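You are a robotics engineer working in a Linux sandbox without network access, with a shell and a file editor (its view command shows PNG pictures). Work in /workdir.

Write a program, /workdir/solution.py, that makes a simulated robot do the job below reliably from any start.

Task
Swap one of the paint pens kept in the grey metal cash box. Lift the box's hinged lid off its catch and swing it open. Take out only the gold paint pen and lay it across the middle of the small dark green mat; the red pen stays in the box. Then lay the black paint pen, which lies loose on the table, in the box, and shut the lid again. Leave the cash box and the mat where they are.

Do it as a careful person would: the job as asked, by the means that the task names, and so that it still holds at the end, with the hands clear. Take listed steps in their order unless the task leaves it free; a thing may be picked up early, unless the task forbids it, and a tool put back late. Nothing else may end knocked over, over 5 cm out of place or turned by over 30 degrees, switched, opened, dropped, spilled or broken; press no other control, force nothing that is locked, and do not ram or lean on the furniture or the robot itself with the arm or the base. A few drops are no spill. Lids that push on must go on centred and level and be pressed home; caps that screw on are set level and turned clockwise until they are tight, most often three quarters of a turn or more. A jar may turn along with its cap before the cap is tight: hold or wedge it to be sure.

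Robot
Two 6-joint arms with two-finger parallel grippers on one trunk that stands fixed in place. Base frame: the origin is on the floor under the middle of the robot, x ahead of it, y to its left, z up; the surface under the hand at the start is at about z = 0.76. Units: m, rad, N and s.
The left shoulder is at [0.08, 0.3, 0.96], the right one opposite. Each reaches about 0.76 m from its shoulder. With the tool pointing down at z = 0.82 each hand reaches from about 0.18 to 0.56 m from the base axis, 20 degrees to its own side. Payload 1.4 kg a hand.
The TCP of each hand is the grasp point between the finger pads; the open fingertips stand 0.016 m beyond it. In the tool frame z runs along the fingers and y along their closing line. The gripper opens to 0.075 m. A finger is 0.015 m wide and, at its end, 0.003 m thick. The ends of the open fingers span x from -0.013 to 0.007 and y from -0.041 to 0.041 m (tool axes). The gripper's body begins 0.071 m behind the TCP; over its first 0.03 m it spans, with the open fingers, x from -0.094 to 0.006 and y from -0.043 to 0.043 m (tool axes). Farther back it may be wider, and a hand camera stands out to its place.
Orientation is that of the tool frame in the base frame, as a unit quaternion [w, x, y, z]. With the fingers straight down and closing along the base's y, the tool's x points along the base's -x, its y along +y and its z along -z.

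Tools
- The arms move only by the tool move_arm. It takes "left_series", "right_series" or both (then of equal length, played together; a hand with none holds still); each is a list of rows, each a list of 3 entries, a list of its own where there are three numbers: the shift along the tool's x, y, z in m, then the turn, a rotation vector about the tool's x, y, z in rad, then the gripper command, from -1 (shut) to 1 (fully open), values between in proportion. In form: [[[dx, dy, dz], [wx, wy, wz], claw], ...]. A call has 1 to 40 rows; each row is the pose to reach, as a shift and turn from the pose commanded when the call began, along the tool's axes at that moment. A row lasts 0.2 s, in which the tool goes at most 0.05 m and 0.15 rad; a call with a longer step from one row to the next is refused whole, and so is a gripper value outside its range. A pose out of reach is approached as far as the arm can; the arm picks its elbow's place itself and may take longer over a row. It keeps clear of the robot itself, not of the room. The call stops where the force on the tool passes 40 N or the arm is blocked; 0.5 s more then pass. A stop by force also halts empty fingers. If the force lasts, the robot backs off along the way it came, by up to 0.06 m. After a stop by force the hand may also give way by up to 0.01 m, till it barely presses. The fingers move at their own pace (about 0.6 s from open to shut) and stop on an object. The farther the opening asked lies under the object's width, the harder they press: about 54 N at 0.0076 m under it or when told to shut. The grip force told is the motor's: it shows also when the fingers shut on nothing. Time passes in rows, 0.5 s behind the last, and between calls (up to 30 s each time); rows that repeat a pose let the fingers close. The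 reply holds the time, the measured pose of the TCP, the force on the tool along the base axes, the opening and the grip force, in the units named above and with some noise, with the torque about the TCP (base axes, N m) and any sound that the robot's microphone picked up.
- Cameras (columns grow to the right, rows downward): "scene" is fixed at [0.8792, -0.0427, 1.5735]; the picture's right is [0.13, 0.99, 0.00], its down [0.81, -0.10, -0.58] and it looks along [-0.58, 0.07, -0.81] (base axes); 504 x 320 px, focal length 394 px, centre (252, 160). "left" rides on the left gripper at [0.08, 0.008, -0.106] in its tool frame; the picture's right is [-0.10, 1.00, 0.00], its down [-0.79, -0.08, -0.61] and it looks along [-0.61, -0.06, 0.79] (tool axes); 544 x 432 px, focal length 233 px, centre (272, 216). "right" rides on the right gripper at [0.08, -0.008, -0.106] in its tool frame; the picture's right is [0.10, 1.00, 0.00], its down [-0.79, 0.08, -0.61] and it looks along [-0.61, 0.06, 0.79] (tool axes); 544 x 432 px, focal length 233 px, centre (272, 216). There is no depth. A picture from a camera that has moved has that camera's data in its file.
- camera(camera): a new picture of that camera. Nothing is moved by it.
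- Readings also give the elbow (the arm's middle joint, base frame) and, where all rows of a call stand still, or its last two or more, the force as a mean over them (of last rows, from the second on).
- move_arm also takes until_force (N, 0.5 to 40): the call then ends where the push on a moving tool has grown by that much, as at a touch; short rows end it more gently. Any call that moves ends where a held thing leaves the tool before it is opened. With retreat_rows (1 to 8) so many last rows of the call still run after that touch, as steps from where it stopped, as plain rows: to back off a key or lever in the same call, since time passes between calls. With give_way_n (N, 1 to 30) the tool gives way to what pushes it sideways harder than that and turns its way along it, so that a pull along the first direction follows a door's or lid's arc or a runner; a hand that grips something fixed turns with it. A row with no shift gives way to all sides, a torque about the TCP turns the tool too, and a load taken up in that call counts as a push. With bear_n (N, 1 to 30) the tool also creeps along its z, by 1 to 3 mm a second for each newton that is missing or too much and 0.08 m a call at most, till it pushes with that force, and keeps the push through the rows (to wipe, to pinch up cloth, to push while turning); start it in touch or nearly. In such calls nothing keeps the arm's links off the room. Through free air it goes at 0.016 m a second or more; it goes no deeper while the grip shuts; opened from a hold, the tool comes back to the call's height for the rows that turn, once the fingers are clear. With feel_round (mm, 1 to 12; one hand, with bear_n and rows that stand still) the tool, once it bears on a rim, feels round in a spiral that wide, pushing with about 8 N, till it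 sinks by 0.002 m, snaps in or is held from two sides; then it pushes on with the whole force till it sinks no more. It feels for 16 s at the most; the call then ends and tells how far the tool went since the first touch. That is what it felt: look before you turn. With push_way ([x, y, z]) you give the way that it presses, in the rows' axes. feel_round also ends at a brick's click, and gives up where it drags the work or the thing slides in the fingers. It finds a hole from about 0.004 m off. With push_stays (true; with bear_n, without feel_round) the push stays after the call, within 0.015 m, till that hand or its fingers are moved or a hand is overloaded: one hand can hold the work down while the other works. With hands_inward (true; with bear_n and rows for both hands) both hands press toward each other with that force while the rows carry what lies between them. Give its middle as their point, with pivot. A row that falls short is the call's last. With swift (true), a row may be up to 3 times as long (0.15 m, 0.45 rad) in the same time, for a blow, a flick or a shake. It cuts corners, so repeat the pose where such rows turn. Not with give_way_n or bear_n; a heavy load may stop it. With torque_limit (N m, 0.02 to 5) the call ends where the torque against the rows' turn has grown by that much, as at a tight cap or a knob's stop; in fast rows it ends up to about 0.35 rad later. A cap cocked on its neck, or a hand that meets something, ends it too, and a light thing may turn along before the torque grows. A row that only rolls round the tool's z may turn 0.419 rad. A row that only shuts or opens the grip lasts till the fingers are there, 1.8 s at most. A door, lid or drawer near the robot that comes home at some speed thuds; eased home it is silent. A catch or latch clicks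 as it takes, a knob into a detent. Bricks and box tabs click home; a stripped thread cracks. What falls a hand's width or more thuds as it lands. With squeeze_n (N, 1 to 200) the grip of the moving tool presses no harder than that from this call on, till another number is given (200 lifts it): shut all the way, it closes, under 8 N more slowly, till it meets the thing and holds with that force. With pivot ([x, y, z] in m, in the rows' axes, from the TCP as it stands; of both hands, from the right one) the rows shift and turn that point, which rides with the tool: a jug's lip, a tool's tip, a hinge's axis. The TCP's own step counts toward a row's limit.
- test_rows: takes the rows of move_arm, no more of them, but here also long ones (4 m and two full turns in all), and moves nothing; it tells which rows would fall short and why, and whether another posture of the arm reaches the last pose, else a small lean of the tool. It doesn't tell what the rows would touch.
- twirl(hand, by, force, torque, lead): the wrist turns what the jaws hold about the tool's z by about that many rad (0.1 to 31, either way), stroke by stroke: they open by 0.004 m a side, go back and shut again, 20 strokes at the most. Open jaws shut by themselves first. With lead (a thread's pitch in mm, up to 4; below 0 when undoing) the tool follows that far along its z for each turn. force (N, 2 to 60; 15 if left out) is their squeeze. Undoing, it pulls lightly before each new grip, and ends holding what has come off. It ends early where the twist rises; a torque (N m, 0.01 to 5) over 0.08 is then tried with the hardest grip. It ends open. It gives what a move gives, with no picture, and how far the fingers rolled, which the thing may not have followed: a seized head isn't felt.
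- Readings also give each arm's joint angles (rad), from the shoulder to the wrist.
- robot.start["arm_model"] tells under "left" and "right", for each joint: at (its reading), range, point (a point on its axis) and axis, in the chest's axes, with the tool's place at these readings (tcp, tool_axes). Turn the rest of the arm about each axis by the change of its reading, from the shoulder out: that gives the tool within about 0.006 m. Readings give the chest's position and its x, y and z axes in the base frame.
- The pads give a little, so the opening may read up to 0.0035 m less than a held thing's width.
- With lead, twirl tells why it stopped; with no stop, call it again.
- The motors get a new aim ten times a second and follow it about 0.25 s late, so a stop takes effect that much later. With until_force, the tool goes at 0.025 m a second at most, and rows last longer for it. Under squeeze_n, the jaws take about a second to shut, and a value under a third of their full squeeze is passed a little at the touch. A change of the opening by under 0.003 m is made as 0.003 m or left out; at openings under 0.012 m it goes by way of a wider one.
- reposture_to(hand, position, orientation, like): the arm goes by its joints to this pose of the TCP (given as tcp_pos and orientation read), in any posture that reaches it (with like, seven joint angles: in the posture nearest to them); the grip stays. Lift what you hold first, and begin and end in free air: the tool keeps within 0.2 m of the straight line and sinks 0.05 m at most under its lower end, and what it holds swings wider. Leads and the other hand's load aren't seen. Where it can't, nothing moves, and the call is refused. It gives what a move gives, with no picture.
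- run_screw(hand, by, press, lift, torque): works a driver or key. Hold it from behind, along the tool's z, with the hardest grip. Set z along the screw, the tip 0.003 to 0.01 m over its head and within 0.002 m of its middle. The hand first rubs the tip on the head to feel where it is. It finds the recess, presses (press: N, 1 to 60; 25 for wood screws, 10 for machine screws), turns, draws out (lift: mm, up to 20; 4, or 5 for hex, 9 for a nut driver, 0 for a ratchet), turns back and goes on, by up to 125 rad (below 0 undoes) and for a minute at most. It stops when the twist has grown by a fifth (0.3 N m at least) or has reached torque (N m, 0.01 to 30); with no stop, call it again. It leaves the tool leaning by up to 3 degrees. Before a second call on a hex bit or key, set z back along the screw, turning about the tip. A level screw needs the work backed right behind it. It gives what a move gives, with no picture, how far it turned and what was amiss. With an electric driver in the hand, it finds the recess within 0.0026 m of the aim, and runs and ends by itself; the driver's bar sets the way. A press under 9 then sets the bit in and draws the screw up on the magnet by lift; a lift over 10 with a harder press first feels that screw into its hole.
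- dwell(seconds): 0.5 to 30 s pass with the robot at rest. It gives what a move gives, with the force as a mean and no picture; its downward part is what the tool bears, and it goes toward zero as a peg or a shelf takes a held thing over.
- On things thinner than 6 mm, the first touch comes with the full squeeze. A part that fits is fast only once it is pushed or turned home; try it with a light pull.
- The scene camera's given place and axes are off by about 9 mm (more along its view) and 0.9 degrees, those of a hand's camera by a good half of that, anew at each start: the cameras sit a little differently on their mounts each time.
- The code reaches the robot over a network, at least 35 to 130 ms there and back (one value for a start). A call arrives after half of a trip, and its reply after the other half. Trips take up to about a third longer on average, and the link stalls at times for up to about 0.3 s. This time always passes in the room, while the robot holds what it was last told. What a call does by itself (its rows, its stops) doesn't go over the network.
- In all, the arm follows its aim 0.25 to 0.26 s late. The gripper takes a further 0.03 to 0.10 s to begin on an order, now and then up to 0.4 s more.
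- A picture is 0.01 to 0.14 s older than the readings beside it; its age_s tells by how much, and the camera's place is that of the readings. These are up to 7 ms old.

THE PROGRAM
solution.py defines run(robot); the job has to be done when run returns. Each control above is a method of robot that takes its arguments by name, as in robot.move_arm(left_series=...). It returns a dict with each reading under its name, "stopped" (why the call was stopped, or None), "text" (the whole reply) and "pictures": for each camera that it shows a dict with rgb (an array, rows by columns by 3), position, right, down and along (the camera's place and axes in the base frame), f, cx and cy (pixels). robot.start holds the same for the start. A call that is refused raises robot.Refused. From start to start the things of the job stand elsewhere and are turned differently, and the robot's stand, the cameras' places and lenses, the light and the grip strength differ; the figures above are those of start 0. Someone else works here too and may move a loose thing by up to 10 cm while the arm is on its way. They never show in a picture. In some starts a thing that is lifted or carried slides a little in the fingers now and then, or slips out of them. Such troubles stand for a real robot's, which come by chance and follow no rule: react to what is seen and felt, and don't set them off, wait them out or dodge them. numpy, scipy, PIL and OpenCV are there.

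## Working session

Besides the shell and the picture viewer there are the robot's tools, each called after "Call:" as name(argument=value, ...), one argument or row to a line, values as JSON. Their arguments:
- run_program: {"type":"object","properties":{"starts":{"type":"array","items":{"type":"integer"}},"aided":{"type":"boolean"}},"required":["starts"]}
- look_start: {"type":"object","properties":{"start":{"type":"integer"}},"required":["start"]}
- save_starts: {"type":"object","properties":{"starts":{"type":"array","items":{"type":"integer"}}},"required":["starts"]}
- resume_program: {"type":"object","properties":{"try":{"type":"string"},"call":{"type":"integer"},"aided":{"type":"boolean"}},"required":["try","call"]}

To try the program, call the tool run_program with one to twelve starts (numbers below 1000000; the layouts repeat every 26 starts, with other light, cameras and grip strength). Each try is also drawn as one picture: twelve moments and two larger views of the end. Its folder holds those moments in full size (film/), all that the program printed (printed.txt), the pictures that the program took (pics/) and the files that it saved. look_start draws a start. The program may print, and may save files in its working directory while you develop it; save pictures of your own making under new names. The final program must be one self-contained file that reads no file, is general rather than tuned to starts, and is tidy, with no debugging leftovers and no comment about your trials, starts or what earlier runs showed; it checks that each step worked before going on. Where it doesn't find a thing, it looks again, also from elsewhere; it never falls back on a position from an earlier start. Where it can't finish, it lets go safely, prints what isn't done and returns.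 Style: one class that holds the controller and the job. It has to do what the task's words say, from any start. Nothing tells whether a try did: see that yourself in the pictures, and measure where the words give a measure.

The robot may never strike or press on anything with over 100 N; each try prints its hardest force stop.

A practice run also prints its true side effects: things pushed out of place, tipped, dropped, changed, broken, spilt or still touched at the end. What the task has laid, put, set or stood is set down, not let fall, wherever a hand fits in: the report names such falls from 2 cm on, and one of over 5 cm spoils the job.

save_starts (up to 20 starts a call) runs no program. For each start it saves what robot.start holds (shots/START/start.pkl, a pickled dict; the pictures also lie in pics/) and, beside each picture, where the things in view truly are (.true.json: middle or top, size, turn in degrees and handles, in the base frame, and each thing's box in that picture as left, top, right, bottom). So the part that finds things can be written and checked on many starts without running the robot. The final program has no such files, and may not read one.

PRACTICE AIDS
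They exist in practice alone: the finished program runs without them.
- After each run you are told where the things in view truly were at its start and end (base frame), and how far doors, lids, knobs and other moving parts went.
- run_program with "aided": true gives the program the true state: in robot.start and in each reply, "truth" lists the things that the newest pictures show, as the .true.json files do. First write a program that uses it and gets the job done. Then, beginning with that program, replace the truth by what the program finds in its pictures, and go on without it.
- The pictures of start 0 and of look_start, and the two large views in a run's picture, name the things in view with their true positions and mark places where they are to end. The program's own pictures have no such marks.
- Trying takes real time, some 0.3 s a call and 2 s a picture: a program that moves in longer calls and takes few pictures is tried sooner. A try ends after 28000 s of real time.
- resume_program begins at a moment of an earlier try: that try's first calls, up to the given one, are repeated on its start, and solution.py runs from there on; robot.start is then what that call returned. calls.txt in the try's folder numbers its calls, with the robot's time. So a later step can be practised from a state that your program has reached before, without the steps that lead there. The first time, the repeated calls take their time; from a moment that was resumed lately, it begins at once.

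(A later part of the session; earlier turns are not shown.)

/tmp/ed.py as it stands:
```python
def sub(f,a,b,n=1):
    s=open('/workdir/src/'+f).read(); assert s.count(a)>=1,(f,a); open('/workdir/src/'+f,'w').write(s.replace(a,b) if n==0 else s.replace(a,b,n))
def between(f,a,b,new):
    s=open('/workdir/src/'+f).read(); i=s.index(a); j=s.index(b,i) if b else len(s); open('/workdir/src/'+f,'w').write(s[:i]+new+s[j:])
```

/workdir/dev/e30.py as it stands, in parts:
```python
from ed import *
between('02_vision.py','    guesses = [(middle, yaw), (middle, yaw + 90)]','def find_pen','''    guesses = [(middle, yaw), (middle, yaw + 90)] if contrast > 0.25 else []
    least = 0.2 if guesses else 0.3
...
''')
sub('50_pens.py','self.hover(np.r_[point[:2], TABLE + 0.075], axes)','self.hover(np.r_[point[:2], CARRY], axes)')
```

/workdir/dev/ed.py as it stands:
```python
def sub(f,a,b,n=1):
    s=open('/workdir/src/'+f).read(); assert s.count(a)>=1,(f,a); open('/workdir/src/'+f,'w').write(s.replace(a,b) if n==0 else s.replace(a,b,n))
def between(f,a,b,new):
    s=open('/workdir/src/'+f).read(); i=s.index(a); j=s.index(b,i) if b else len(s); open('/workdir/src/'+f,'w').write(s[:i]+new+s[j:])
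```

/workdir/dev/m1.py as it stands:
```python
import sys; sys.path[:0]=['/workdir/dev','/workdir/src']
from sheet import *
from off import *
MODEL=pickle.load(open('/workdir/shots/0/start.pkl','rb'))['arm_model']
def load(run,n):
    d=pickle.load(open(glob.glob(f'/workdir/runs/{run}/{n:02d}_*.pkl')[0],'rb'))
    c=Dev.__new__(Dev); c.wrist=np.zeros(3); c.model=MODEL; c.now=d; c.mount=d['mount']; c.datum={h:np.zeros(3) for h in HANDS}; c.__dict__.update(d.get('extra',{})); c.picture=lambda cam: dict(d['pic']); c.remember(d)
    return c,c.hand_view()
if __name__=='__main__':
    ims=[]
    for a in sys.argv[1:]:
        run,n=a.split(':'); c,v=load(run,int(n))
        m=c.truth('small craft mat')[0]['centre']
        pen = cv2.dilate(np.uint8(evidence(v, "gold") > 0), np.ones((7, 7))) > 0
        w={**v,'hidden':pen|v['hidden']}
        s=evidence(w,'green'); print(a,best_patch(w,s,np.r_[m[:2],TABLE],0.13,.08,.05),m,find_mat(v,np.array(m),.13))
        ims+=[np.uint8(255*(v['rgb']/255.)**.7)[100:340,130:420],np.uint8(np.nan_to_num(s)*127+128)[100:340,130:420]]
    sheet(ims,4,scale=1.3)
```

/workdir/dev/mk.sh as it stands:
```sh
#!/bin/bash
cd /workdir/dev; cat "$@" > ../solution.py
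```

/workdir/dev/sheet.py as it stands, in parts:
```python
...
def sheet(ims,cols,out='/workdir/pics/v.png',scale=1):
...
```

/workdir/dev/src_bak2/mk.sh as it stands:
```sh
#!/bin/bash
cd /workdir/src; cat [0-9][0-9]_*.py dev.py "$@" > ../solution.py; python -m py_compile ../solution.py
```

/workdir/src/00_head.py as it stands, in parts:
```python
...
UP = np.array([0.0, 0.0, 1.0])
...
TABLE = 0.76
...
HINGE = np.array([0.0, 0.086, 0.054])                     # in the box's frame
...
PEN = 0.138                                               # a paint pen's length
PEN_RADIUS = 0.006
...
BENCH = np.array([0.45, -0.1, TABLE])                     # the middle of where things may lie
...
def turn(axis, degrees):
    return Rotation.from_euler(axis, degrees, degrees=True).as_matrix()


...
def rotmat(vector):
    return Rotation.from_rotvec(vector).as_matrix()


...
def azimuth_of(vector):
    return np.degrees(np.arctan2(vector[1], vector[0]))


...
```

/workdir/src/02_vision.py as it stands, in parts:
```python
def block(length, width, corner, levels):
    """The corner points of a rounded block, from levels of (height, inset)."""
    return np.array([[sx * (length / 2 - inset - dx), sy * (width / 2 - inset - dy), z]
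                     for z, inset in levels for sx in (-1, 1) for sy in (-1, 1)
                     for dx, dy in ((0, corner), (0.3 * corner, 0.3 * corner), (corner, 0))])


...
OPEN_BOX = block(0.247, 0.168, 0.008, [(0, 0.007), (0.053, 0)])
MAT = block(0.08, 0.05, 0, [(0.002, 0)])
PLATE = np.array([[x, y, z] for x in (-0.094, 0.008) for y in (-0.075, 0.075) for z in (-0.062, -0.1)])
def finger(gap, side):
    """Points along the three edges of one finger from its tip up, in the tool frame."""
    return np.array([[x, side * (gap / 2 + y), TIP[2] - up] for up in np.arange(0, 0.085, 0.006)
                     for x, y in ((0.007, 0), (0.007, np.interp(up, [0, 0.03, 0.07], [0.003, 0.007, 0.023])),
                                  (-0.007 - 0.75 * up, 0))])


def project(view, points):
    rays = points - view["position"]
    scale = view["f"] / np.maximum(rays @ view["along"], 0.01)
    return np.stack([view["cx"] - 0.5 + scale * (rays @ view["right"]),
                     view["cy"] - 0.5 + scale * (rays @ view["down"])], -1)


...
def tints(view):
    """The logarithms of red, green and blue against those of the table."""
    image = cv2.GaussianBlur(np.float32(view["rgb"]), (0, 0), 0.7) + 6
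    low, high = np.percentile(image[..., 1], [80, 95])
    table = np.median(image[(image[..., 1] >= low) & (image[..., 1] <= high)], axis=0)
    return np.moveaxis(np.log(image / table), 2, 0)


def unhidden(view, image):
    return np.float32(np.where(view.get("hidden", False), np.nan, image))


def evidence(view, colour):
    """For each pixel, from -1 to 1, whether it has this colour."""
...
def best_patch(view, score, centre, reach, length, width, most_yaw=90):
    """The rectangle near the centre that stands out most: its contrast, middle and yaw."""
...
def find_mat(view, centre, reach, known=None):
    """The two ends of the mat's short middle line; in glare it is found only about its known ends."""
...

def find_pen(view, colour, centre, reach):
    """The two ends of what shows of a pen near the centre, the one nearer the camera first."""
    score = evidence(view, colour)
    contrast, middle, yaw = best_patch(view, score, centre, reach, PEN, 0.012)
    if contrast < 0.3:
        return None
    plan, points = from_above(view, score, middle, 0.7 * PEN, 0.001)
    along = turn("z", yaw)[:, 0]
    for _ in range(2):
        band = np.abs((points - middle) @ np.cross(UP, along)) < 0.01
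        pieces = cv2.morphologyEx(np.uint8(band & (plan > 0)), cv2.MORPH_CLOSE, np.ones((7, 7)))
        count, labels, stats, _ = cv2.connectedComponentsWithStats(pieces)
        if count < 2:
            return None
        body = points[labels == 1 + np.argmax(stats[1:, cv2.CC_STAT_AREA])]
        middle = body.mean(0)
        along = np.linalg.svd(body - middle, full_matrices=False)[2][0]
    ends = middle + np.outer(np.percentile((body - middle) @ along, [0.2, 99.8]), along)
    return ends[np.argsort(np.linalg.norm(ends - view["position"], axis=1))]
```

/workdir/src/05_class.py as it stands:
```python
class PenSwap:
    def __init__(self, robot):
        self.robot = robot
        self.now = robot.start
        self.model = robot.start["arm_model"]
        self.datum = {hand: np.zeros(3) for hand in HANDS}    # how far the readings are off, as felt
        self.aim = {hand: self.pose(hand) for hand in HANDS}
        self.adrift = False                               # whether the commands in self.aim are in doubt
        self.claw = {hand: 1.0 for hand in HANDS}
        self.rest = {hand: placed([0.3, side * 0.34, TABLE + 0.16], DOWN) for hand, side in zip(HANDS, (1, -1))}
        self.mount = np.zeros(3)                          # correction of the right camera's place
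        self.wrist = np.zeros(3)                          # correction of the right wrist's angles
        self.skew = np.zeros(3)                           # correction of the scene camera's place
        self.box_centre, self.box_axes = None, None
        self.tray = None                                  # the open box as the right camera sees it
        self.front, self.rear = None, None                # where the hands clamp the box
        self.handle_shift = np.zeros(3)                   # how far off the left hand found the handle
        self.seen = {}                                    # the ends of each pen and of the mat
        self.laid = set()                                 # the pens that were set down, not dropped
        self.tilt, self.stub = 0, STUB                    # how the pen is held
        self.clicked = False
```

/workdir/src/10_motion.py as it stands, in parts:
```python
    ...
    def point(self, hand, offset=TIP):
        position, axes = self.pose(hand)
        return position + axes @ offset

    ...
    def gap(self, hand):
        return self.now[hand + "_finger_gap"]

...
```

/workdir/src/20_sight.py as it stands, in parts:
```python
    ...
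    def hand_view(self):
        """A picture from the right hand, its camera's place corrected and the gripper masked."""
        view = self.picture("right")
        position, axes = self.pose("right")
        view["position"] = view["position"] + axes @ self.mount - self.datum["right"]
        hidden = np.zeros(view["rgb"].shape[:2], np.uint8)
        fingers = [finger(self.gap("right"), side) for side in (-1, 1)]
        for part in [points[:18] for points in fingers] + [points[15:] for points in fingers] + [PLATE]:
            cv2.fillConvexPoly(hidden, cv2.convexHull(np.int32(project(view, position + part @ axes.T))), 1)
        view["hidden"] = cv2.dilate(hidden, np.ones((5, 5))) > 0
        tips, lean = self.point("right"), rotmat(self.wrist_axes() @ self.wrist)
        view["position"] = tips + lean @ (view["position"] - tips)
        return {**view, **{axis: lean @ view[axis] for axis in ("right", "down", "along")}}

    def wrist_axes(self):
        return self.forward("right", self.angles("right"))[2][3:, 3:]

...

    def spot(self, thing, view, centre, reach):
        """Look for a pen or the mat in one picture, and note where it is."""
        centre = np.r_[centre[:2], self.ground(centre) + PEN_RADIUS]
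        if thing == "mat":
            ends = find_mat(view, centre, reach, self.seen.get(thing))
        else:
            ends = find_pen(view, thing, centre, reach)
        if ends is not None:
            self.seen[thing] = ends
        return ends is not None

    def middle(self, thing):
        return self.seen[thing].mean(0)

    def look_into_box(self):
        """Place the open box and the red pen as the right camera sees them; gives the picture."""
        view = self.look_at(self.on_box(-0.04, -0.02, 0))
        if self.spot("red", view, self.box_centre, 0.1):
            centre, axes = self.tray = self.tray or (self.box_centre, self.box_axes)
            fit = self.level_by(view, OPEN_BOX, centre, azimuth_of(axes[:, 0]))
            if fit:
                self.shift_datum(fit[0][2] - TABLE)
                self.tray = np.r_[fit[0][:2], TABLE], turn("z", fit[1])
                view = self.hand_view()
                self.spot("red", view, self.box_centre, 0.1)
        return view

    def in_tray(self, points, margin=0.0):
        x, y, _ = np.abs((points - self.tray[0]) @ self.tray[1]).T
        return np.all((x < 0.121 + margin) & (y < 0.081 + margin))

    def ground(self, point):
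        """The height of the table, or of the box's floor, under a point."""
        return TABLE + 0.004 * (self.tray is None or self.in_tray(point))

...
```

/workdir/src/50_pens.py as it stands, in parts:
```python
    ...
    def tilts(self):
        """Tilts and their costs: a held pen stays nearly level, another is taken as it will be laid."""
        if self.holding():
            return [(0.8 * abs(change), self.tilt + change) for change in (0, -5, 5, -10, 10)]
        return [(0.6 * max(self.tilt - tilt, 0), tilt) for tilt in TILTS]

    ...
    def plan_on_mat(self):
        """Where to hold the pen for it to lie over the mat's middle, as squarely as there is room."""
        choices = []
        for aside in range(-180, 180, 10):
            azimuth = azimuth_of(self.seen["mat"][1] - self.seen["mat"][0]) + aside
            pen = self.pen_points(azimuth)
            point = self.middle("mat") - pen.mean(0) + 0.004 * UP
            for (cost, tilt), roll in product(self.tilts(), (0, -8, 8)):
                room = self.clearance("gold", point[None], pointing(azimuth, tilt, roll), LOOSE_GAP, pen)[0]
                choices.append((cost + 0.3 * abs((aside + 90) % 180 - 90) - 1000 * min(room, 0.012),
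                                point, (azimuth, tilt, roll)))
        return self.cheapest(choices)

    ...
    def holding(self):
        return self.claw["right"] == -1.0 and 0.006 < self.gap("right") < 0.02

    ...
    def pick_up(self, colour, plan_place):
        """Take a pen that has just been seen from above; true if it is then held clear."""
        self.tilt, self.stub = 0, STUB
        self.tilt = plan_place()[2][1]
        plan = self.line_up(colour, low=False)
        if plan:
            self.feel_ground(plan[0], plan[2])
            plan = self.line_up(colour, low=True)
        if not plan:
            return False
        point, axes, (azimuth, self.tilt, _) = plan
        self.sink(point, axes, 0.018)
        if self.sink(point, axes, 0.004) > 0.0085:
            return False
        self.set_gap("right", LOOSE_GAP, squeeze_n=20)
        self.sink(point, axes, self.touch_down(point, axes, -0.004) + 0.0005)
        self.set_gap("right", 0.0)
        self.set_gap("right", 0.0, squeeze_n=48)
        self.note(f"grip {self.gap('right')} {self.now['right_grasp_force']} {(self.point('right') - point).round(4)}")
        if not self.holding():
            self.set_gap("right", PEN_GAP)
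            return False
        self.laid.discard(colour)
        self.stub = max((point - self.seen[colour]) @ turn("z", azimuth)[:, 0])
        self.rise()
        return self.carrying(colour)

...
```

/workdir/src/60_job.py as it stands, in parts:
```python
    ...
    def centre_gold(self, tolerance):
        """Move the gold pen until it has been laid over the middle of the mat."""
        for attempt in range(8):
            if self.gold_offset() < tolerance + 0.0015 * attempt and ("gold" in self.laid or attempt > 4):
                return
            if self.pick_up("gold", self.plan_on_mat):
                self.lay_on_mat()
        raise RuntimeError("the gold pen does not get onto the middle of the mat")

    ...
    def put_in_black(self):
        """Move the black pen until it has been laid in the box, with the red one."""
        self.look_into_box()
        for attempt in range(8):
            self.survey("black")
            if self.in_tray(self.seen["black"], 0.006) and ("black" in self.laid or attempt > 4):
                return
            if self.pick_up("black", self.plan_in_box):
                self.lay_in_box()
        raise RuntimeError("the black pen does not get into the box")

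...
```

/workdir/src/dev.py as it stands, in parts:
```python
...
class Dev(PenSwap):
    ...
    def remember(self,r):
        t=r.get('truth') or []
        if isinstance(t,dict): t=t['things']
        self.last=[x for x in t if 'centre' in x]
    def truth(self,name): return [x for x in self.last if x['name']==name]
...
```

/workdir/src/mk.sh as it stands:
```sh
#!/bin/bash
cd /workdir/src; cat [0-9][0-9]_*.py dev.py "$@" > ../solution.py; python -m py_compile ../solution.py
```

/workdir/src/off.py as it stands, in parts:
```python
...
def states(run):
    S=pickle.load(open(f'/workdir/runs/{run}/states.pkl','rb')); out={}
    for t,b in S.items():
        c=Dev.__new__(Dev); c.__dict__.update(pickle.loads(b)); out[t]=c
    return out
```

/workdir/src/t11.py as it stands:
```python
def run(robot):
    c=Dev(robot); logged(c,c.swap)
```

View /workdir/runs/058_start68/film.png

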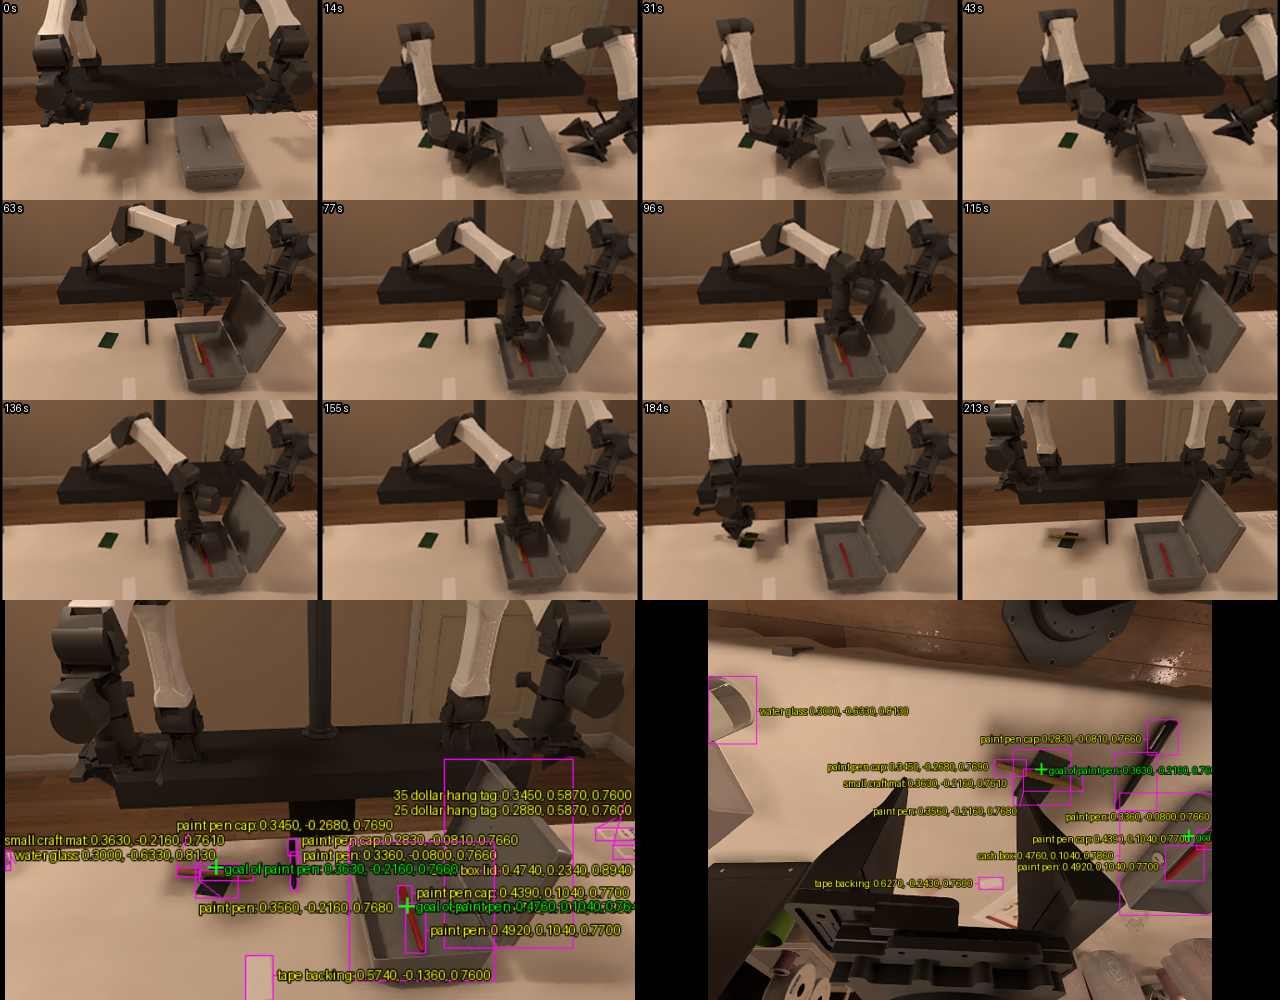

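```bash
cd /workdir/runs/058_start68; grep -n "spot black" log.txt; ls *.pkl | head -12; cd /workdir/dev; cat sheet.py; cat ../src/off.py; grep -h "spot black" ../runs/05[478]*/log.txt | awk '{print $3,$6,$7,$8,$9,$10}' | head -100 | column -c 200
```

```text
37:62.0 pic 6 spot black [555.  66. 388.  62.]
41:63.6 pic 8 spot black [554.  53. 662.  37.]
42:65.6 pic 9 spot black [554.  46. 656.  45.]
129:204.5 pic 28 spot black [583.  54. 667.  39.]
01_right.pkl
02_scene.pkl
03_right.pkl
04_right.pkl
05_right.pkl
06_scene.pkl
07_right.pkl
08_right.pkl
09_right.pkl
10_scene.pkl
11_right.pkl
12_right.pkl
import sys,pickle,numpy as np,cv2
from PIL import Image
def rgb(p):
    return np.asarray(pickle.load(open(p,'rb'))['pic']['rgb'])
def sheet(ims,cols,out='/workdir/pics/v.png',scale=1):
    h=max(i.shape[0] for i in ims); w=max(i.shape[1] for i in ims)
    rows=(len(ims)+cols-1)//cols
    S=np.zeros((rows*h,cols*w,3),np.uint8)
    for k,i in enumerate(ims):
        if i.ndim==2: i=np.dstack([i]*3)
        S[k//cols*h:k//cols*h+i.shape[0],k%cols*w:k%cols*w+i.shape[1]]=i
    if scale!=1: S=cv2.resize(S,None,fx=scale,fy=scale,interpolation=cv2.INTER_CUBIC)
    Image.fromarray(S).save(out)
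import sys,pickle,glob,numpy as np
def source():
    src=''.join(open(f).read() for f in sorted(glob.glob('/workdir/src/[0-9][0-9]_*.py')))+open('/workdir/src/dev.py').read()
    g={}; exec(compile(src,'sol','exec'),g); return g
G=source(); globals().update({k:v for k,v in G.items() if not k.startswith('__')})
def states(run):
    S=pickle.load(open(f'/workdir/runs/{run}/states.pkl','rb')); out={}
    for t,b in S.items():
        c=Dev.__new__(Dev); c.__dict__.update(pickle.loads(b)); out[t]=c
    return outbash: column: command not found
```

```bash
cd /workdir/dev; cat > k1.py <<'EOF'
from m1 import *
ims=[]
for a in sys.argv[1:]:
    run,n=a.split(':'); n=int(n)
    if 'scene' in glob.glob(f'/workdir/runs/{run}/{n:02d}_*')[0]:
        v=pickle.load(open(glob.glob(f'/workdir/runs/{run}/{n:02d}_*')[0],'rb'))['pic']
    else: c,v=load(run,n)
    s=evidence(v,'black'); print(a,best_patch(v,s,BENCH+0.006*UP,0.33,PEN,.012))
    ims+=[np.uint8(255*(v['rgb']/255.)**.7),np.uint8(np.nan_to_num(s)*127+128)]
sheet(ims,2)
EOF
python k1.py 058_start68:6 058_start68:8 058_start68:9; grep -H "spot black" ../runs/05[478]*/log.txt | sed 's/..\/runs\///; s/log.txt//' | awk '{k=$1; sub(/:.*/,"",k); if(c[k]++<3) printf "%s %s %s %s %s %s\n",k,$3,$6,$7,$8,$9}' | paste - - - | cut -c1-200
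```

```text
058_start68:6 (np.float32(0.7799216), array([ 0.363, -0.077,  0.766]), 0)
058_start68:8 (np.float32(0.5440609), array([0.615, 0.045, 0.766]), -10)
058_start68:9 (np.float32(0.5298925), array([0.611, 0.045, 0.766]), 0)
054_start15/ 6 [377. -20. 251. -19.]	054_start15/ 7 [259. -18. 393. -20.]	054_start15/ 24 [260. -23. 396. -22.]
054_start2/ 6 [446. -60. 302. -66.]	054_start2/ 7 [309. -69. 441. -66.]	054_start2/ 21 [309. -66. 441. -64.]
054_start23/ 6 [400. -32. 267. -36.]	054_start23/ 7 [257. -28. 395. -26.]	054_start23/ 20 [258. -25. 394. -24.]
054_start25/ 6 [ 491. -113. 359.	054_start25/ 7 [ 360. -120. 492.	054_start25/ 20 [ 361. -123. 494.
057_start52/ 6 [450. -69. 314. -70.]	057_start52/ 7 [310. -74. 444. -77.]	057_start52/ 20 [312. -71. 445. -76.]
057_start55/ 6 [401. -94. 268. -95.]	057_start55/ 7 [260. -89. 399. -92.]	057_start55/ 26 [261. -87. 400. -90.]
057_start56/ 6 [403. -78. 267. -79.]	057_start56/ 7 [262. -76. 397. -79.]	057_start56/ 26 [262. -75. 398. -78.]
057_start57/ 6 [453. -61. 317. -60.]	057_start57/ 7 [311. -73. 443. -64.]	057_start57/ 21 [310. -74. 444. -65.]
057_start58/ 6 [449. -88. 312. -89.]	057_start58/ 7 [311. -74. 447. -75.]	057_start58/ 20 [311. -77. 448. -77.]
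057_start59/ 6 [441. -73. 308. -75.]	057_start59/ 7 [310. -76. 446. -76.]	057_start59/ 21 [310. -77. 447. -77.]
057_start61/ 6 [ 396. -135. 269.	057_start61/ 7 [ 260. -129. 397.	057_start64/ 6 [451. -74. 317. -77.]
057_start64/ 7 [312. -73. 444. -71.]	057_start64/ 26 [312. -70. 445. -69.]	058_start55/ 6 [401. -94. 268. -96.]
058_start55/ 7 [262. -90. 400. -92.]	058_start55/ 21 [261. -91. 399. -93.]	058_start61/ 6 [ 397. -135. 269.
058_start61/ 7 [ 260. -129. 397.	058_start61/ 20 [ 261. -130. 397.	058_start62/ 6 [ 393. -127. 258.
058_start62/ 7 [ 260. -130. 397.	058_start62/ 20 [ 261. -130. 398.	058_start65/ 6 [ 397. -129. 230.
058_start65/ 7 [ 261. -134. 397.	058_start65/ 20 [ 261. -136. 398.	058_start66/ 6 [410. -69. 276. -72.]
058_start66/ 7 [263. -70. 397. -76.]	058_start66/ 20 [262. -72. 397. -78.]	058_start68/ 6 [555. 66. 388. 62.]
058_start68/ 8 [554. 53. 662. 37.]	058_start68/ 9 [554. 46. 656. 45.]	058_start69/ 6 [455. -80. 316. -81.]
058_start69/ 7 [308. -77. 445. -83.]	058_start69/ 21 [310. -75. 446. -82.]	058_start71/ 6 [ 448. -126. 314.
058_start71/ 7 [ 310. -130. 448.	058_start71/ 20 [ 310. -132. 449.	
```

View /workdir/pics/v.png

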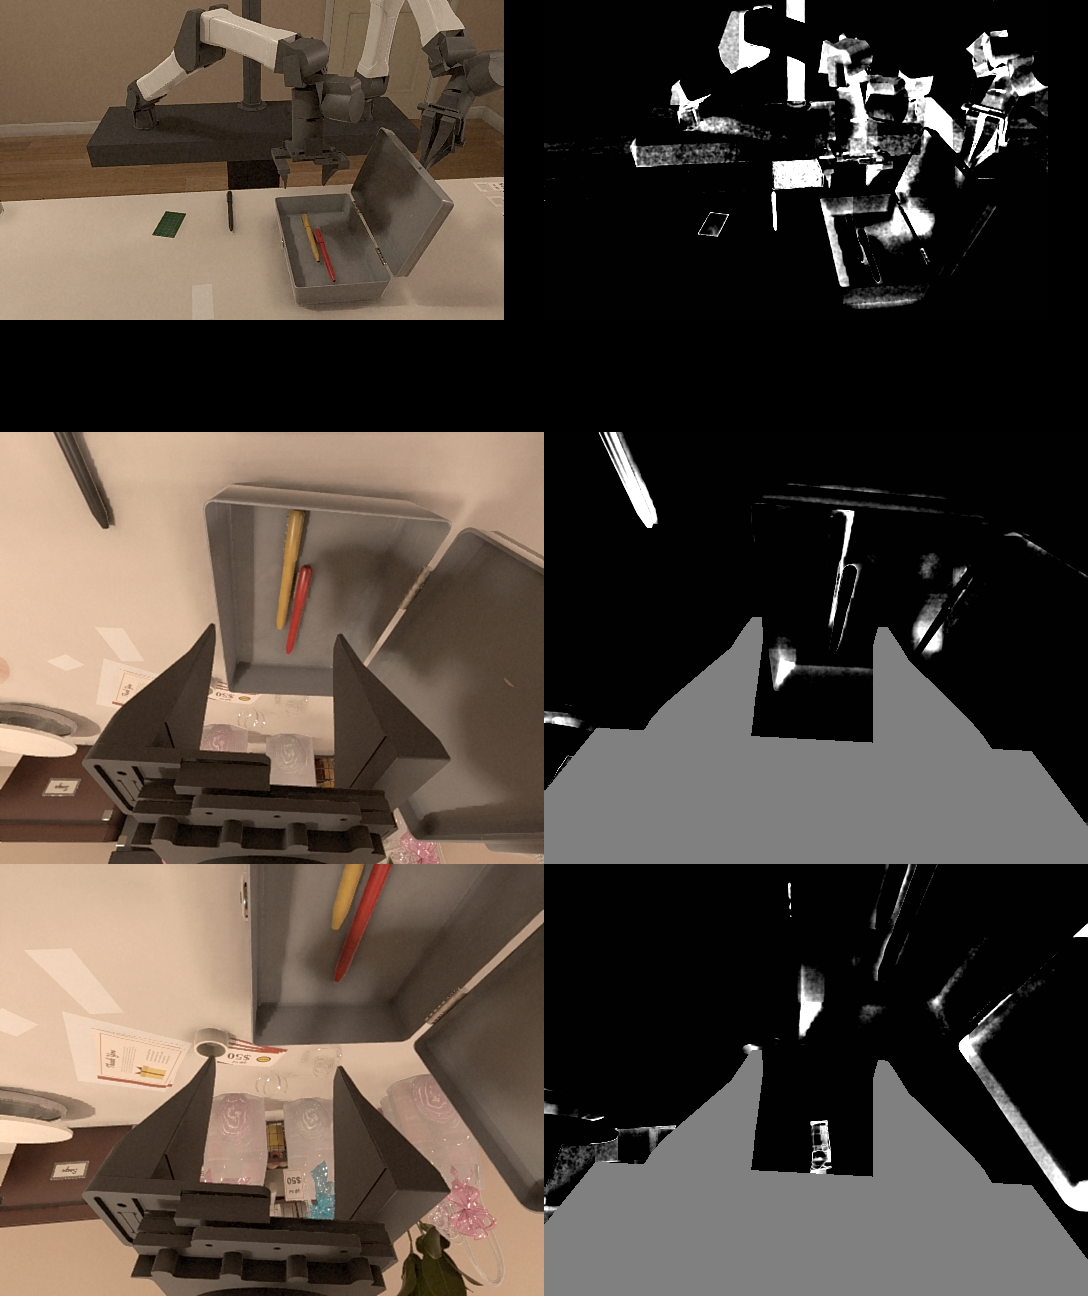

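```bash
cd /workdir/dev; cat > k2.py <<'EOF'
from m1 import *
import re
from multiprocessing import Pool
def ev(view,mode):
    red,green,blue=tints(view)
    against = cv2.morphologyEx(green, cv2.MORPH_BLACKHAT, np.ones((31, 31)))
    if mode==0: s=np.min([-green - 1.1, against - 0.45, 0.6 - 2 * abs(green - red)], axis=0) / 0.2
    if mode==1: s=np.min([(-green - 1.4)/0.5, (against - 0.6)/0.4, (0.6 - 2 * abs(green - red))/0.2], axis=0)
    if mode==2: s=np.min([(-green - 1.6)/0.6, (against - 0.5)/0.3, (0.7 - 2 * abs(green - red))/0.2], axis=0)
    if mode==3: s=np.min([(-green - 1.1)/0.2, (against - 0.75)/0.4, (0.7 - 2 * abs(green - red))/0.2], axis=0)
    return unhidden(view,np.clip(s,-1,1))
def job(a):
    run,n=a
    f=glob.glob(f'/workdir/runs/{run}/{n:02d}_*')[0]; d=pickle.load(open(f,'rb'))
    if 'scene' in f: v=d['pic']; c=Dev.__new__(Dev); c.remember(d)
    else: c,v=load(run,n)
    S=pickle.load(open(f'/workdir/runs/{run}/states.pkl','rb')); t=min(S,key=lambda t:abs(t-d['clock']))
    pens=c.truth('paint pen'); box=c.truth('cash box')
    line=re.findall(rf'pic {n} spot black \[(.*)\]',open(f'/workdir/runs/{run}/log.txt').read())
    if not line: return
    e=np.array(line[0].split(),float).reshape(2,2)/1000; mid=np.r_[e.mean(0),TABLE+0.008]
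    ok=min([np.linalg.norm(np.array(p['centre'][:2])-mid[:2]) for p in pens]+[1])<0.035
    inbox=abs(mid[1]-d['box'][0][1])<0.085
    out=[]
    for m in range(4):
        s=ev(v,m); tr=best_patch(v,s,mid,0.02,PEN,.012)[0]
        h=np.zeros(s.shape,np.uint8); al=np.r_[e[1]-e[0],0]; 
        if ok: cv2.fillConvexPoly(h,cv2.convexHull(np.int32(project(v,mid+block(0.17,0.034,0,[(0,0)])@turn('z',azimuth_of(al)).T))),1)
        s[h>0]=-1
        fa=best_patch(v,s,*( (np.r_[d['box'][0][:2],TABLE+.008],0.16)),PEN,.012)[0]
        out+=[tr,fa]
    return run[:3]+run[9:],n,'scene' in f,ok,inbox,np.round(out,2)
A=[(run.split('/')[3],int(n)) for run in sorted(glob.glob('/workdir/runs/05[478]*/log.txt')) for n in re.findall(r'pic (\d+) spot black',open(run).read())]
with Pool(2) as p: R=[r for r in p.map(job,A) if r]
for name,f in dict(scene=lambda r:r[2] and r[3],table=lambda r:not r[2] and r[3] and not r[4],box=lambda r:not r[2] and r[3] and r[4]).items():
    X=np.array([r[5] for r in R if f(r)]); print(name,len(X)); print(np.percentile(X,[0,10,50,90,100],axis=0).round(2)); print('margin',(X[:,::2]-X[:,1::2]).min(0))
for r in R:
    if not r[3]: print(r)
EOF
time python k2.py
```

```text
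scene 19
[[0.14 0.41 0.11 0.25 0.08 0.18 0.14 0.3 ]
 [0.48 0.42 0.27 0.27 0.19 0.21 0.47 0.33]
 [0.7  0.58 0.41 0.32 0.27 0.24 0.71 0.4 ]
 [0.78 0.71 0.52 0.42 0.37 0.33 0.78 0.5 ]
 [0.83 0.73 0.55 0.55 0.43 0.4  0.83 0.62]]
margin [-0.5  -0.27 -0.22 -0.26]
table 81
[[0.58 0.24 0.28 0.25 0.17 0.25 0.5  0.26]
 [0.62 0.27 0.3  0.27 0.18 0.27 0.61 0.27]
 [0.68 0.28 0.35 0.28 0.23 0.28 0.67 0.28]
 [0.73 0.31 0.42 0.3  0.28 0.3  0.72 0.3 ]
 [0.81 0.43 0.5  0.33 0.36 0.34 0.79 0.31]]
margin [ 0.25 -0.01 -0.13  0.24]
box 18
[[0.69 0.31 0.42 0.26 0.4  0.27 0.28 0.27]
 [0.85 0.34 0.59 0.27 0.42 0.27 0.56 0.27]
 [0.93 0.5  0.62 0.41 0.44 0.31 0.61 0.38]
 [0.94 0.57 0.66 0.44 0.47 0.35 0.65 0.45]
 [0.94 0.59 0.71 0.47 0.51 0.37 0.69 0.46]]
margin [0.22 0.13 0.09 0.  ]
('05868', 6, True, np.False_, np.True_, array([0.54, 0.77, 0.22, 0.31, 0.12, 0.25, 0.36, 0.5 ], dtype=float32))
('05868', 8, False, np.False_, np.True_, array([0.54, 0.54, 0.39, 0.39, 0.28, 0.28, 0.37, 0.37], dtype=float32))
('05868', 9, False, np.False_, np.True_, array([0.53, 0.53, 0.42, 0.42, 0.34, 0.34, 0.31, 0.31], dtype=float32))
('05868', 28, False, np.False_, np.True_, array([0.53, 0.52, 0.38, 0.38, 0.31, 0.31, 0.27, 0.27], dtype=float32))
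real	0m35.914s
user	1m6.791s
sys	0m1.109s
```

```bash
cd /workdir/dev; cat > k3.py <<'EOF'
from m1 import *
import re
from multiprocessing import Pool
def job(a):
    run,n,col=a
    f=glob.glob(f'/workdir/runs/{run}/{n:02d}_*')[0]; d=pickle.load(open(f,'rb'))
    if 'scene' in f: return
    c,v=load(run,n)
    line=re.findall(rf'pic {n} spot {col} \[(.*)\]',open(f'/workdir/runs/{run}/log.txt').read())
    if not line: return
    e=np.array(line[0].split(),float).reshape(2,2)/1000; mid=np.r_[e.mean(0),TABLE+0.008]
    return run[:3]+run[9:],n,col,round(float(best_patch(v,evidence(v,col),mid,0.04,PEN,.012)[0]),2),round(c.point('right')[2]-TABLE,2)
A=[(run.split('/')[3],int(n),c) for run in sorted(glob.glob('/workdir/runs/05[478]*/log.txt')) for n,c in re.findall(r'pic (\d+) spot (gold|red)',open(run).read())]
with Pool(2) as p: R=[r for r in p.map(job,A) if r]
for c in('gold','red'):
    X=sorted([r for r in R if r[2]==c],key=lambda r:r[3]); print(len(X),X[:6],X[len(X)//2])
EOF
time python k3.py
```

```text
132 [('05869', 13, 'gold', 0.55, np.float64(0.03)), ('05758', 13, 'gold', 0.58, np.float64(0.03)), ('05759', 13, 'gold', 0.58, np.float64(0.03)), ('0542', 13, 'gold', 0.59, np.float64(0.03)), ('05757', 13, 'gold', 0.6, np.float64(0.03)), ('05423', 13, 'gold', 0.61, np.float64(0.03))] ('05869', 11, 'gold', 0.82, np.float64(0.13))
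241 [('05861', 13, 'red', 0.37, np.float64(0.03)), ('05755', 13, 'red', 0.48, np.float64(0.03)), ('05862', 13, 'red', 0.5, np.float64(0.03)), ('05425', 13, 'red', 0.52, np.float64(0.03)), ('05756', 13, 'red', 0.52, np.float64(0.03)), ('05855', 13, 'red', 0.52, np.float64(0.03))] ('05756', 32, 'red', 0.91, np.float64(0.12))
real	0m10.621s
user	0m19.867s
sys	0m0.648s
```

```bash
cd /workdir/dev; cat > e31.py <<'EOF'
from ed import *
sub('00_head.py','MAT = block(','''OPEN_LID = HINGE + (block(0.247, 0.168, 0, [(0, 0), (0.026, 0)]) - [0, HINGE[1], 0]) @ turn("x", -105).T
MAT = block(''')
sub('02_vision.py','def unhidden(','''def masked(view, solids):
    """The picture with these convex solids left out."""
    hidden = np.zeros(view["rgb"].shape[:2], np.uint8)
    for points in solids:
        cv2.fillConvexPoly(hidden, cv2.convexHull(np.int32(project(view, points))), 1)
    return {**view, "hidden": view.get("hidden", False) | (cv2.dilate(hidden, np.ones((5, 5))) > 0)}


def unhidden(''')
sub('02_vision.py','def find_pen(view, colour, centre, reach):','def find_pen(view, colour, centre, reach, least=0.4):')
sub('02_vision.py','''    if contrast < 0.3:
        return None
    plan, points''','''    if contrast < least:
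        return None
    plan, points''')
between('20_sight.py','        hidden = np.zeros(view["rgb"]','        tips, lean = self.point("right"), rotmat(self.wrist_axes()','''        fingers = [finger(self.gap("right"), side) for side in (-1, 1)]
        parts = [points[:18] for points in fingers] + [points[15:] for points in fingers] + [PLATE]
        view = masked(view, [position + part @ axes.T for part in parts])
''')
between('20_sight.py','    def spot(','    def middle(','''    def find_black(self, view, centre, reach):
        """Shadows in the box look much like the black pen, so there it has to stand out clearly."""
        ends = find_pen(view, "black", centre, reach, 0.62) if "black" in self.laid else None
        if ends is not None:
            return ends
        box = [self.tray[0] + 1.08 * solid @ self.tray[1].T for solid in (OPEN_BOX, OPEN_LID)]
        return find_pen(masked(view, box), "black", centre, reach)

    def spot(self, thing, view, centre, reach):
        """Look for a pen or the mat in one picture, and note where it is."""
        centre = np.r_[centre[:2], self.ground(centre) + PEN_RADIUS]
        if thing == "mat":
            ends = find_mat(view, centre, reach, self.seen.get(thing))
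        elif thing == "black":
            ends = self.find_black(view, centre, reach)
        else:
            ends = find_pen(view, thing, centre, reach)
        if ends is not None:
            self.seen[thing] = ends
        return ends is not None

''')
sub('05_class.py','self.laid = set()                                 # the pens that were set down, not dropped','self.laid = {}                                    # of each pen once lifted, whether it was set down')
sub('50_pens.py','self.laid.discard(colour)','self.laid[colour] = False')
sub('50_pens.py','''        if self.holding():
            self.laid.add(colour)
''','''        self.laid[colour] = self.holding()
''')
sub('60_job.py','("gold" in self.laid or attempt > 4)','(self.laid.get("gold") or attempt > 4)')
sub('60_job.py','("black" in self.laid or attempt > 4)','(self.laid.get("black") or attempt > 4)')
EOF
python e31.py; cd ../src; ./mk.sh t11.py; cd ../dev
cat > k4.py <<'EOF'
from m1 import *
import re
from multiprocessing import Pool
def job(a):
    run,n,first=a
    f=glob.glob(f'/workdir/runs/{run}/{n:02d}_*')[0]; d=pickle.load(open(f,'rb'))
    c,v=load(run,n) if 'scene' not in f else (None,None)
    log=open(f'/workdir/runs/{run}/log.txt').read()
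    if c is None:
        c=Dev.__new__(Dev); c.__dict__.update(d['extra']); v=dict(d['pic'])
        S=pickle.load(open(f'/workdir/runs/{run}/states.pkl','rb')); v['position']=v['position']+pickle.loads(S[max(S)])['skew']
    line=re.findall(rf'pic {n} spot black \[(.*)\]',log)
    if not line: return
    e=np.array(line[0].split(),float).reshape(2,2)/1000; mid=np.r_[e.mean(0),TABLE+0.006]
    c.laid={'black':1} if c.in_tray(mid) and '68' not in run else {}
    r=c.find_black(v,*((BENCH+.006*UP,.33) if 'scene' in f else (mid,0.14)))
    box = [c.tray[0] + 1.08 * solid @ c.tray[1].T for solid in (OPEN_BOX, OPEN_LID)]
    w=masked(v,box); s=evidence(w,'black')
    h=np.zeros(s.shape,np.uint8); cv2.fillConvexPoly(h,cv2.convexHull(np.int32(project(v,mid+block(0.17,0.034,0,[(0,0)])@turn('z',azimuth_of(e[1]-e[0])).T))),1); s[h>0]=-1
    fa=best_patch(w,s,BENCH+.006*UP,.33,PEN,.012)
    return run[:3]+run[9:],n,'scene' in f,None if r is None else round(float(np.linalg.norm(r.mean(0)[:2]-mid[:2])),3),round(float(fa[0]),2),fa[1].round(2)
A=[(run.split('/')[3],int(n),0) for run in sorted(glob.glob('/workdir/runs/05[478]*/log.txt')) for n in re.findall(r'pic (\d+) spot black',open(run).read())]
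with Pool(2) as p: R=[r for r in p.map(job,A) if r]
print(len(R))
for r in R:
    if r[3] is None or r[3]>0.004: print('diff',r)
print([r for r in R if r[4]>0.4])
EOF
time python k4.py
```

```text
Traceback (most recent call last):
  File "/workdir/dev/e31.py", line 2, in <module>
    sub('00_head.py','MAT = block(','''OPEN_LID = HINGE + (block(0.247, 0.168, 0, [(0, 0), (0.026, 0)]) - [0, HINGE[1], 0]) @ turn("x", -105).T
    ~~~^^^^^^^^^^^^^^^^^^^^^^^^^^^^^^^^^^^^^^^^^^^^^^^^^^^^^^^^^^^^^^^^^^^^^^^^^^^^^^^^^^^^^^^^^^^^^^^^^^^^^^^^^^^^^^^^^^^^^^^^^^^^^^^^^^^^^^^^
  File "/workdir/dev/ed.py", line 2, in sub
    s=open('/workdir/src/'+f).read(); assert s.count(a)>=1,(f,a); open('/workdir/src/'+f,'w').write(s.replace(a,b) if n==0 else s.replace(a,b,n))
                                             ^^^^^^^^^^^^^
AssertionError: ('00_head.py', 'MAT = block(')
multiprocessing.pool.RemoteTraceback: 
"""
Traceback (most recent call last):
  File "/workdir/dev/k4.py", line 16, in job
    r=c.find_black(v,*((BENCH+.006*UP,.33) if 'scene' in f else (mid,0.14)))
      ^^^^^^^^^^^^
AttributeError: 'Dev' object has no attribute 'find_black'
"""

The above exception was the direct cause of the following exception:

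Traceback (most recent call last):
  File "/workdir/dev/k4.py", line 23, in <module>
    with Pool(2) as p: R=[r for r in p.map(job,A) if r]
                                     ~~~~~^^^^^^^
AttributeError: 'Dev' object has no attribute 'find_black'

real	0m0.444s
user	0m0.606s
sys	0m0.056s
```

```bash
cd /workdir/dev; grep -n "^MAT = block" ../src/*.py; sed -i "s/^sub('00_head.py','MAT = block(',/sub('02_vision.py','MAT = block(',/" e31.py; python e31.py; cd ../src; ./mk.sh t11.py; cd ../dev; time python k4.py
```

```text
../src/02_vision.py:10:MAT = block(0.08, 0.05, 0, [(0.002, 0)])
122
diff ('05868', 6, True, 0.19, 0.77, array([ 0.34, -0.05,  0.77]))
diff ('05868', 8, False, None, 0.42, array([ 0.33, -0.06,  0.77]))
diff ('05868', 9, False, None, 0.32, array([ 0.74, -0.03,  0.77]))
diff ('05868', 28, False, None, 0.35, array([0.55, 0.03, 0.77]))
[('05415', 6, True, 0.001, 0.57, array([ 0.13, -0.04,  0.77])), ('0542', 6, True, 0.0, 0.51, array([ 0.3 , -0.14,  0.77])), ('05423', 6, True, 0.0, 0.54, array([ 0.15, -0.01,  0.77])), ('05425', 6, True, 0.0, 0.42, array([ 0.32, -0.07,  0.77])), ('05425', 21, False, 0.0, 0.44, array([ 0.57, -0.31,  0.77])), ('05425', 22, False, 0.0, 0.42, array([ 0.57, -0.31,  0.77])), ('05752', 6, True, 0.0, 0.53, array([ 0.32, -0.1 ,  0.77])), ('05755', 6, True, 0.0, 0.55, array([ 0.14, -0.04,  0.77])), ('05755', 27, False, 0.0, 0.47, array([ 0.39, -0.24,  0.77])), ('05755', 28, False, 0.0, 0.52, array([ 0.38, -0.24,  0.77])), ('05756', 6, True, 0.0, 0.57, array([ 0.15, -0.01,  0.77])), ('05757', 6, True, 0.0, 0.53, array([ 0.13, -0.12,  0.77])), ('05757', 22, False, 0.0, 0.58, array([ 0.49, -0.23,  0.77])), ('05757', 23, False, 0.0, 0.43, array([ 0.49, -0.23,  0.77])), ('05758', 6, True, 0.0, 0.44, array([ 0.14, -0.03,  0.77])), ('05759',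 6, True, 0.001, 0.45, array([0.29, 0.06, 0.77])), ('05759', 25, False, 0.004, 0.42, array([ 0.53, -0.1 ,  0.77])), ('05761', 6, True, 0.0, 0.46, array([ 0.15, -0.08,  0.77])), ('05764', 6, True, 0.0, 0.46, array([0.16, 0.03, 0.77])), ('05855', 6, True, 0.0, 0.55, array([ 0.14, -0.04,  0.77])), ('05855', 22, False, 0.0, 0.55, array([ 0.39, -0.25,  0.77])), ('05855', 23, False, 0.0, 0.56, array([ 0.39, -0.25,  0.77])), ('05861', 6, True, 0.0, 0.52, array([ 0.15, -0.08,  0.77])), ('05861', 21, False, 0.0, 0.46, array([ 0.41, -0.3 ,  0.77])), ('05862', 6, True, 0.0, 0.48, array([ 0.18, -0.07,  0.77])), ('05865', 6, True, 0.0, 0.54, array([ 0.2 , -0.04,  0.77])), ('05865', 21, False, 0.0, 0.49, array([ 0.47, -0.32,  0.77])), ('05866', 6, True, 0.0, 0.51, array([ 0.15, -0.13,  0.77])), ('05868', 6, True, 0.19, 0.77, array([ 0.34, -0.05,  0.77])), ('05868', 8, False, None, 0.42, array([ 0.33, -0.06,  0.77])), ('05871', 6, True, 0.0, 0.42, array([ 0.14, -0.03,  0.77])), ('05871', 24, False, 0.003, 0.49, array([ 0.52, -0.13,  0.77]))]
real	0m19.381s
user	0m35.753s
sys	0m0.982s
```

```bash
cd /workdir/dev; cat > e32.py <<'EOF'
from ed import *
between('20_sight.py','    def find_black(','    def spot(','''    def find_black(self, view, centre, reach):
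        """Shadows in the box and on the mat look much like the black pen: there it has to stand out clearly."""
        ends = find_pen(view, "black", centre, reach, 0.62) if "black" in self.laid else None
        if ends is not None:
            return ends
        solids = [self.tray[0] + 1.08 * solid @ self.tray[1].T for solid in (OPEN_BOX, OPEN_LID)]
        if "mat" in self.seen:
            solids.append(self.middle("mat") + MAT @ turn("z", self.bearing("mat") - 90).T)
        return find_pen(masked(view, solids), "black", centre, reach)

''')
sub('20_sight.py','    def look_into_box(','''    def bearing(self, thing):
        return azimuth_of(self.seen[thing][1] - self.seen[thing][0])

    def look_into_box(''')
sub('50_pens.py','azimuth = azimuth_of(self.seen["mat"][1] - self.seen["mat"][0]) + aside','azimuth = self.bearing("mat") + aside')
EOF
python e32.py; cd ../src; ./mk.sh t11.py; cd ../dev; sed -i "s/    w=masked(v,box); s=/    if 'mat' in c.seen: box.append(c.middle('mat') + MAT @ turn('z', c.bearing('mat') - 90).T)\n    w=masked(v,box); s=/; s/if r\[4\]>0.4\]/if r[4]>0.4 and not r[2]]/" k4.py; python k4.py
```

```text
122
diff ('05868', 6, True, 0.19, 0.77, array([ 0.34, -0.05,  0.77]))
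diff ('05868', 8, False, None, 0.42, array([ 0.33, -0.06,  0.77]))
diff ('05868', 9, False, None, 0.32, array([ 0.74, -0.03,  0.77]))
diff ('05868', 28, False, None, 0.35, array([0.55, 0.03, 0.77]))
[('05868', 8, False, None, 0.42, array([ 0.33, -0.06,  0.77]))]
```

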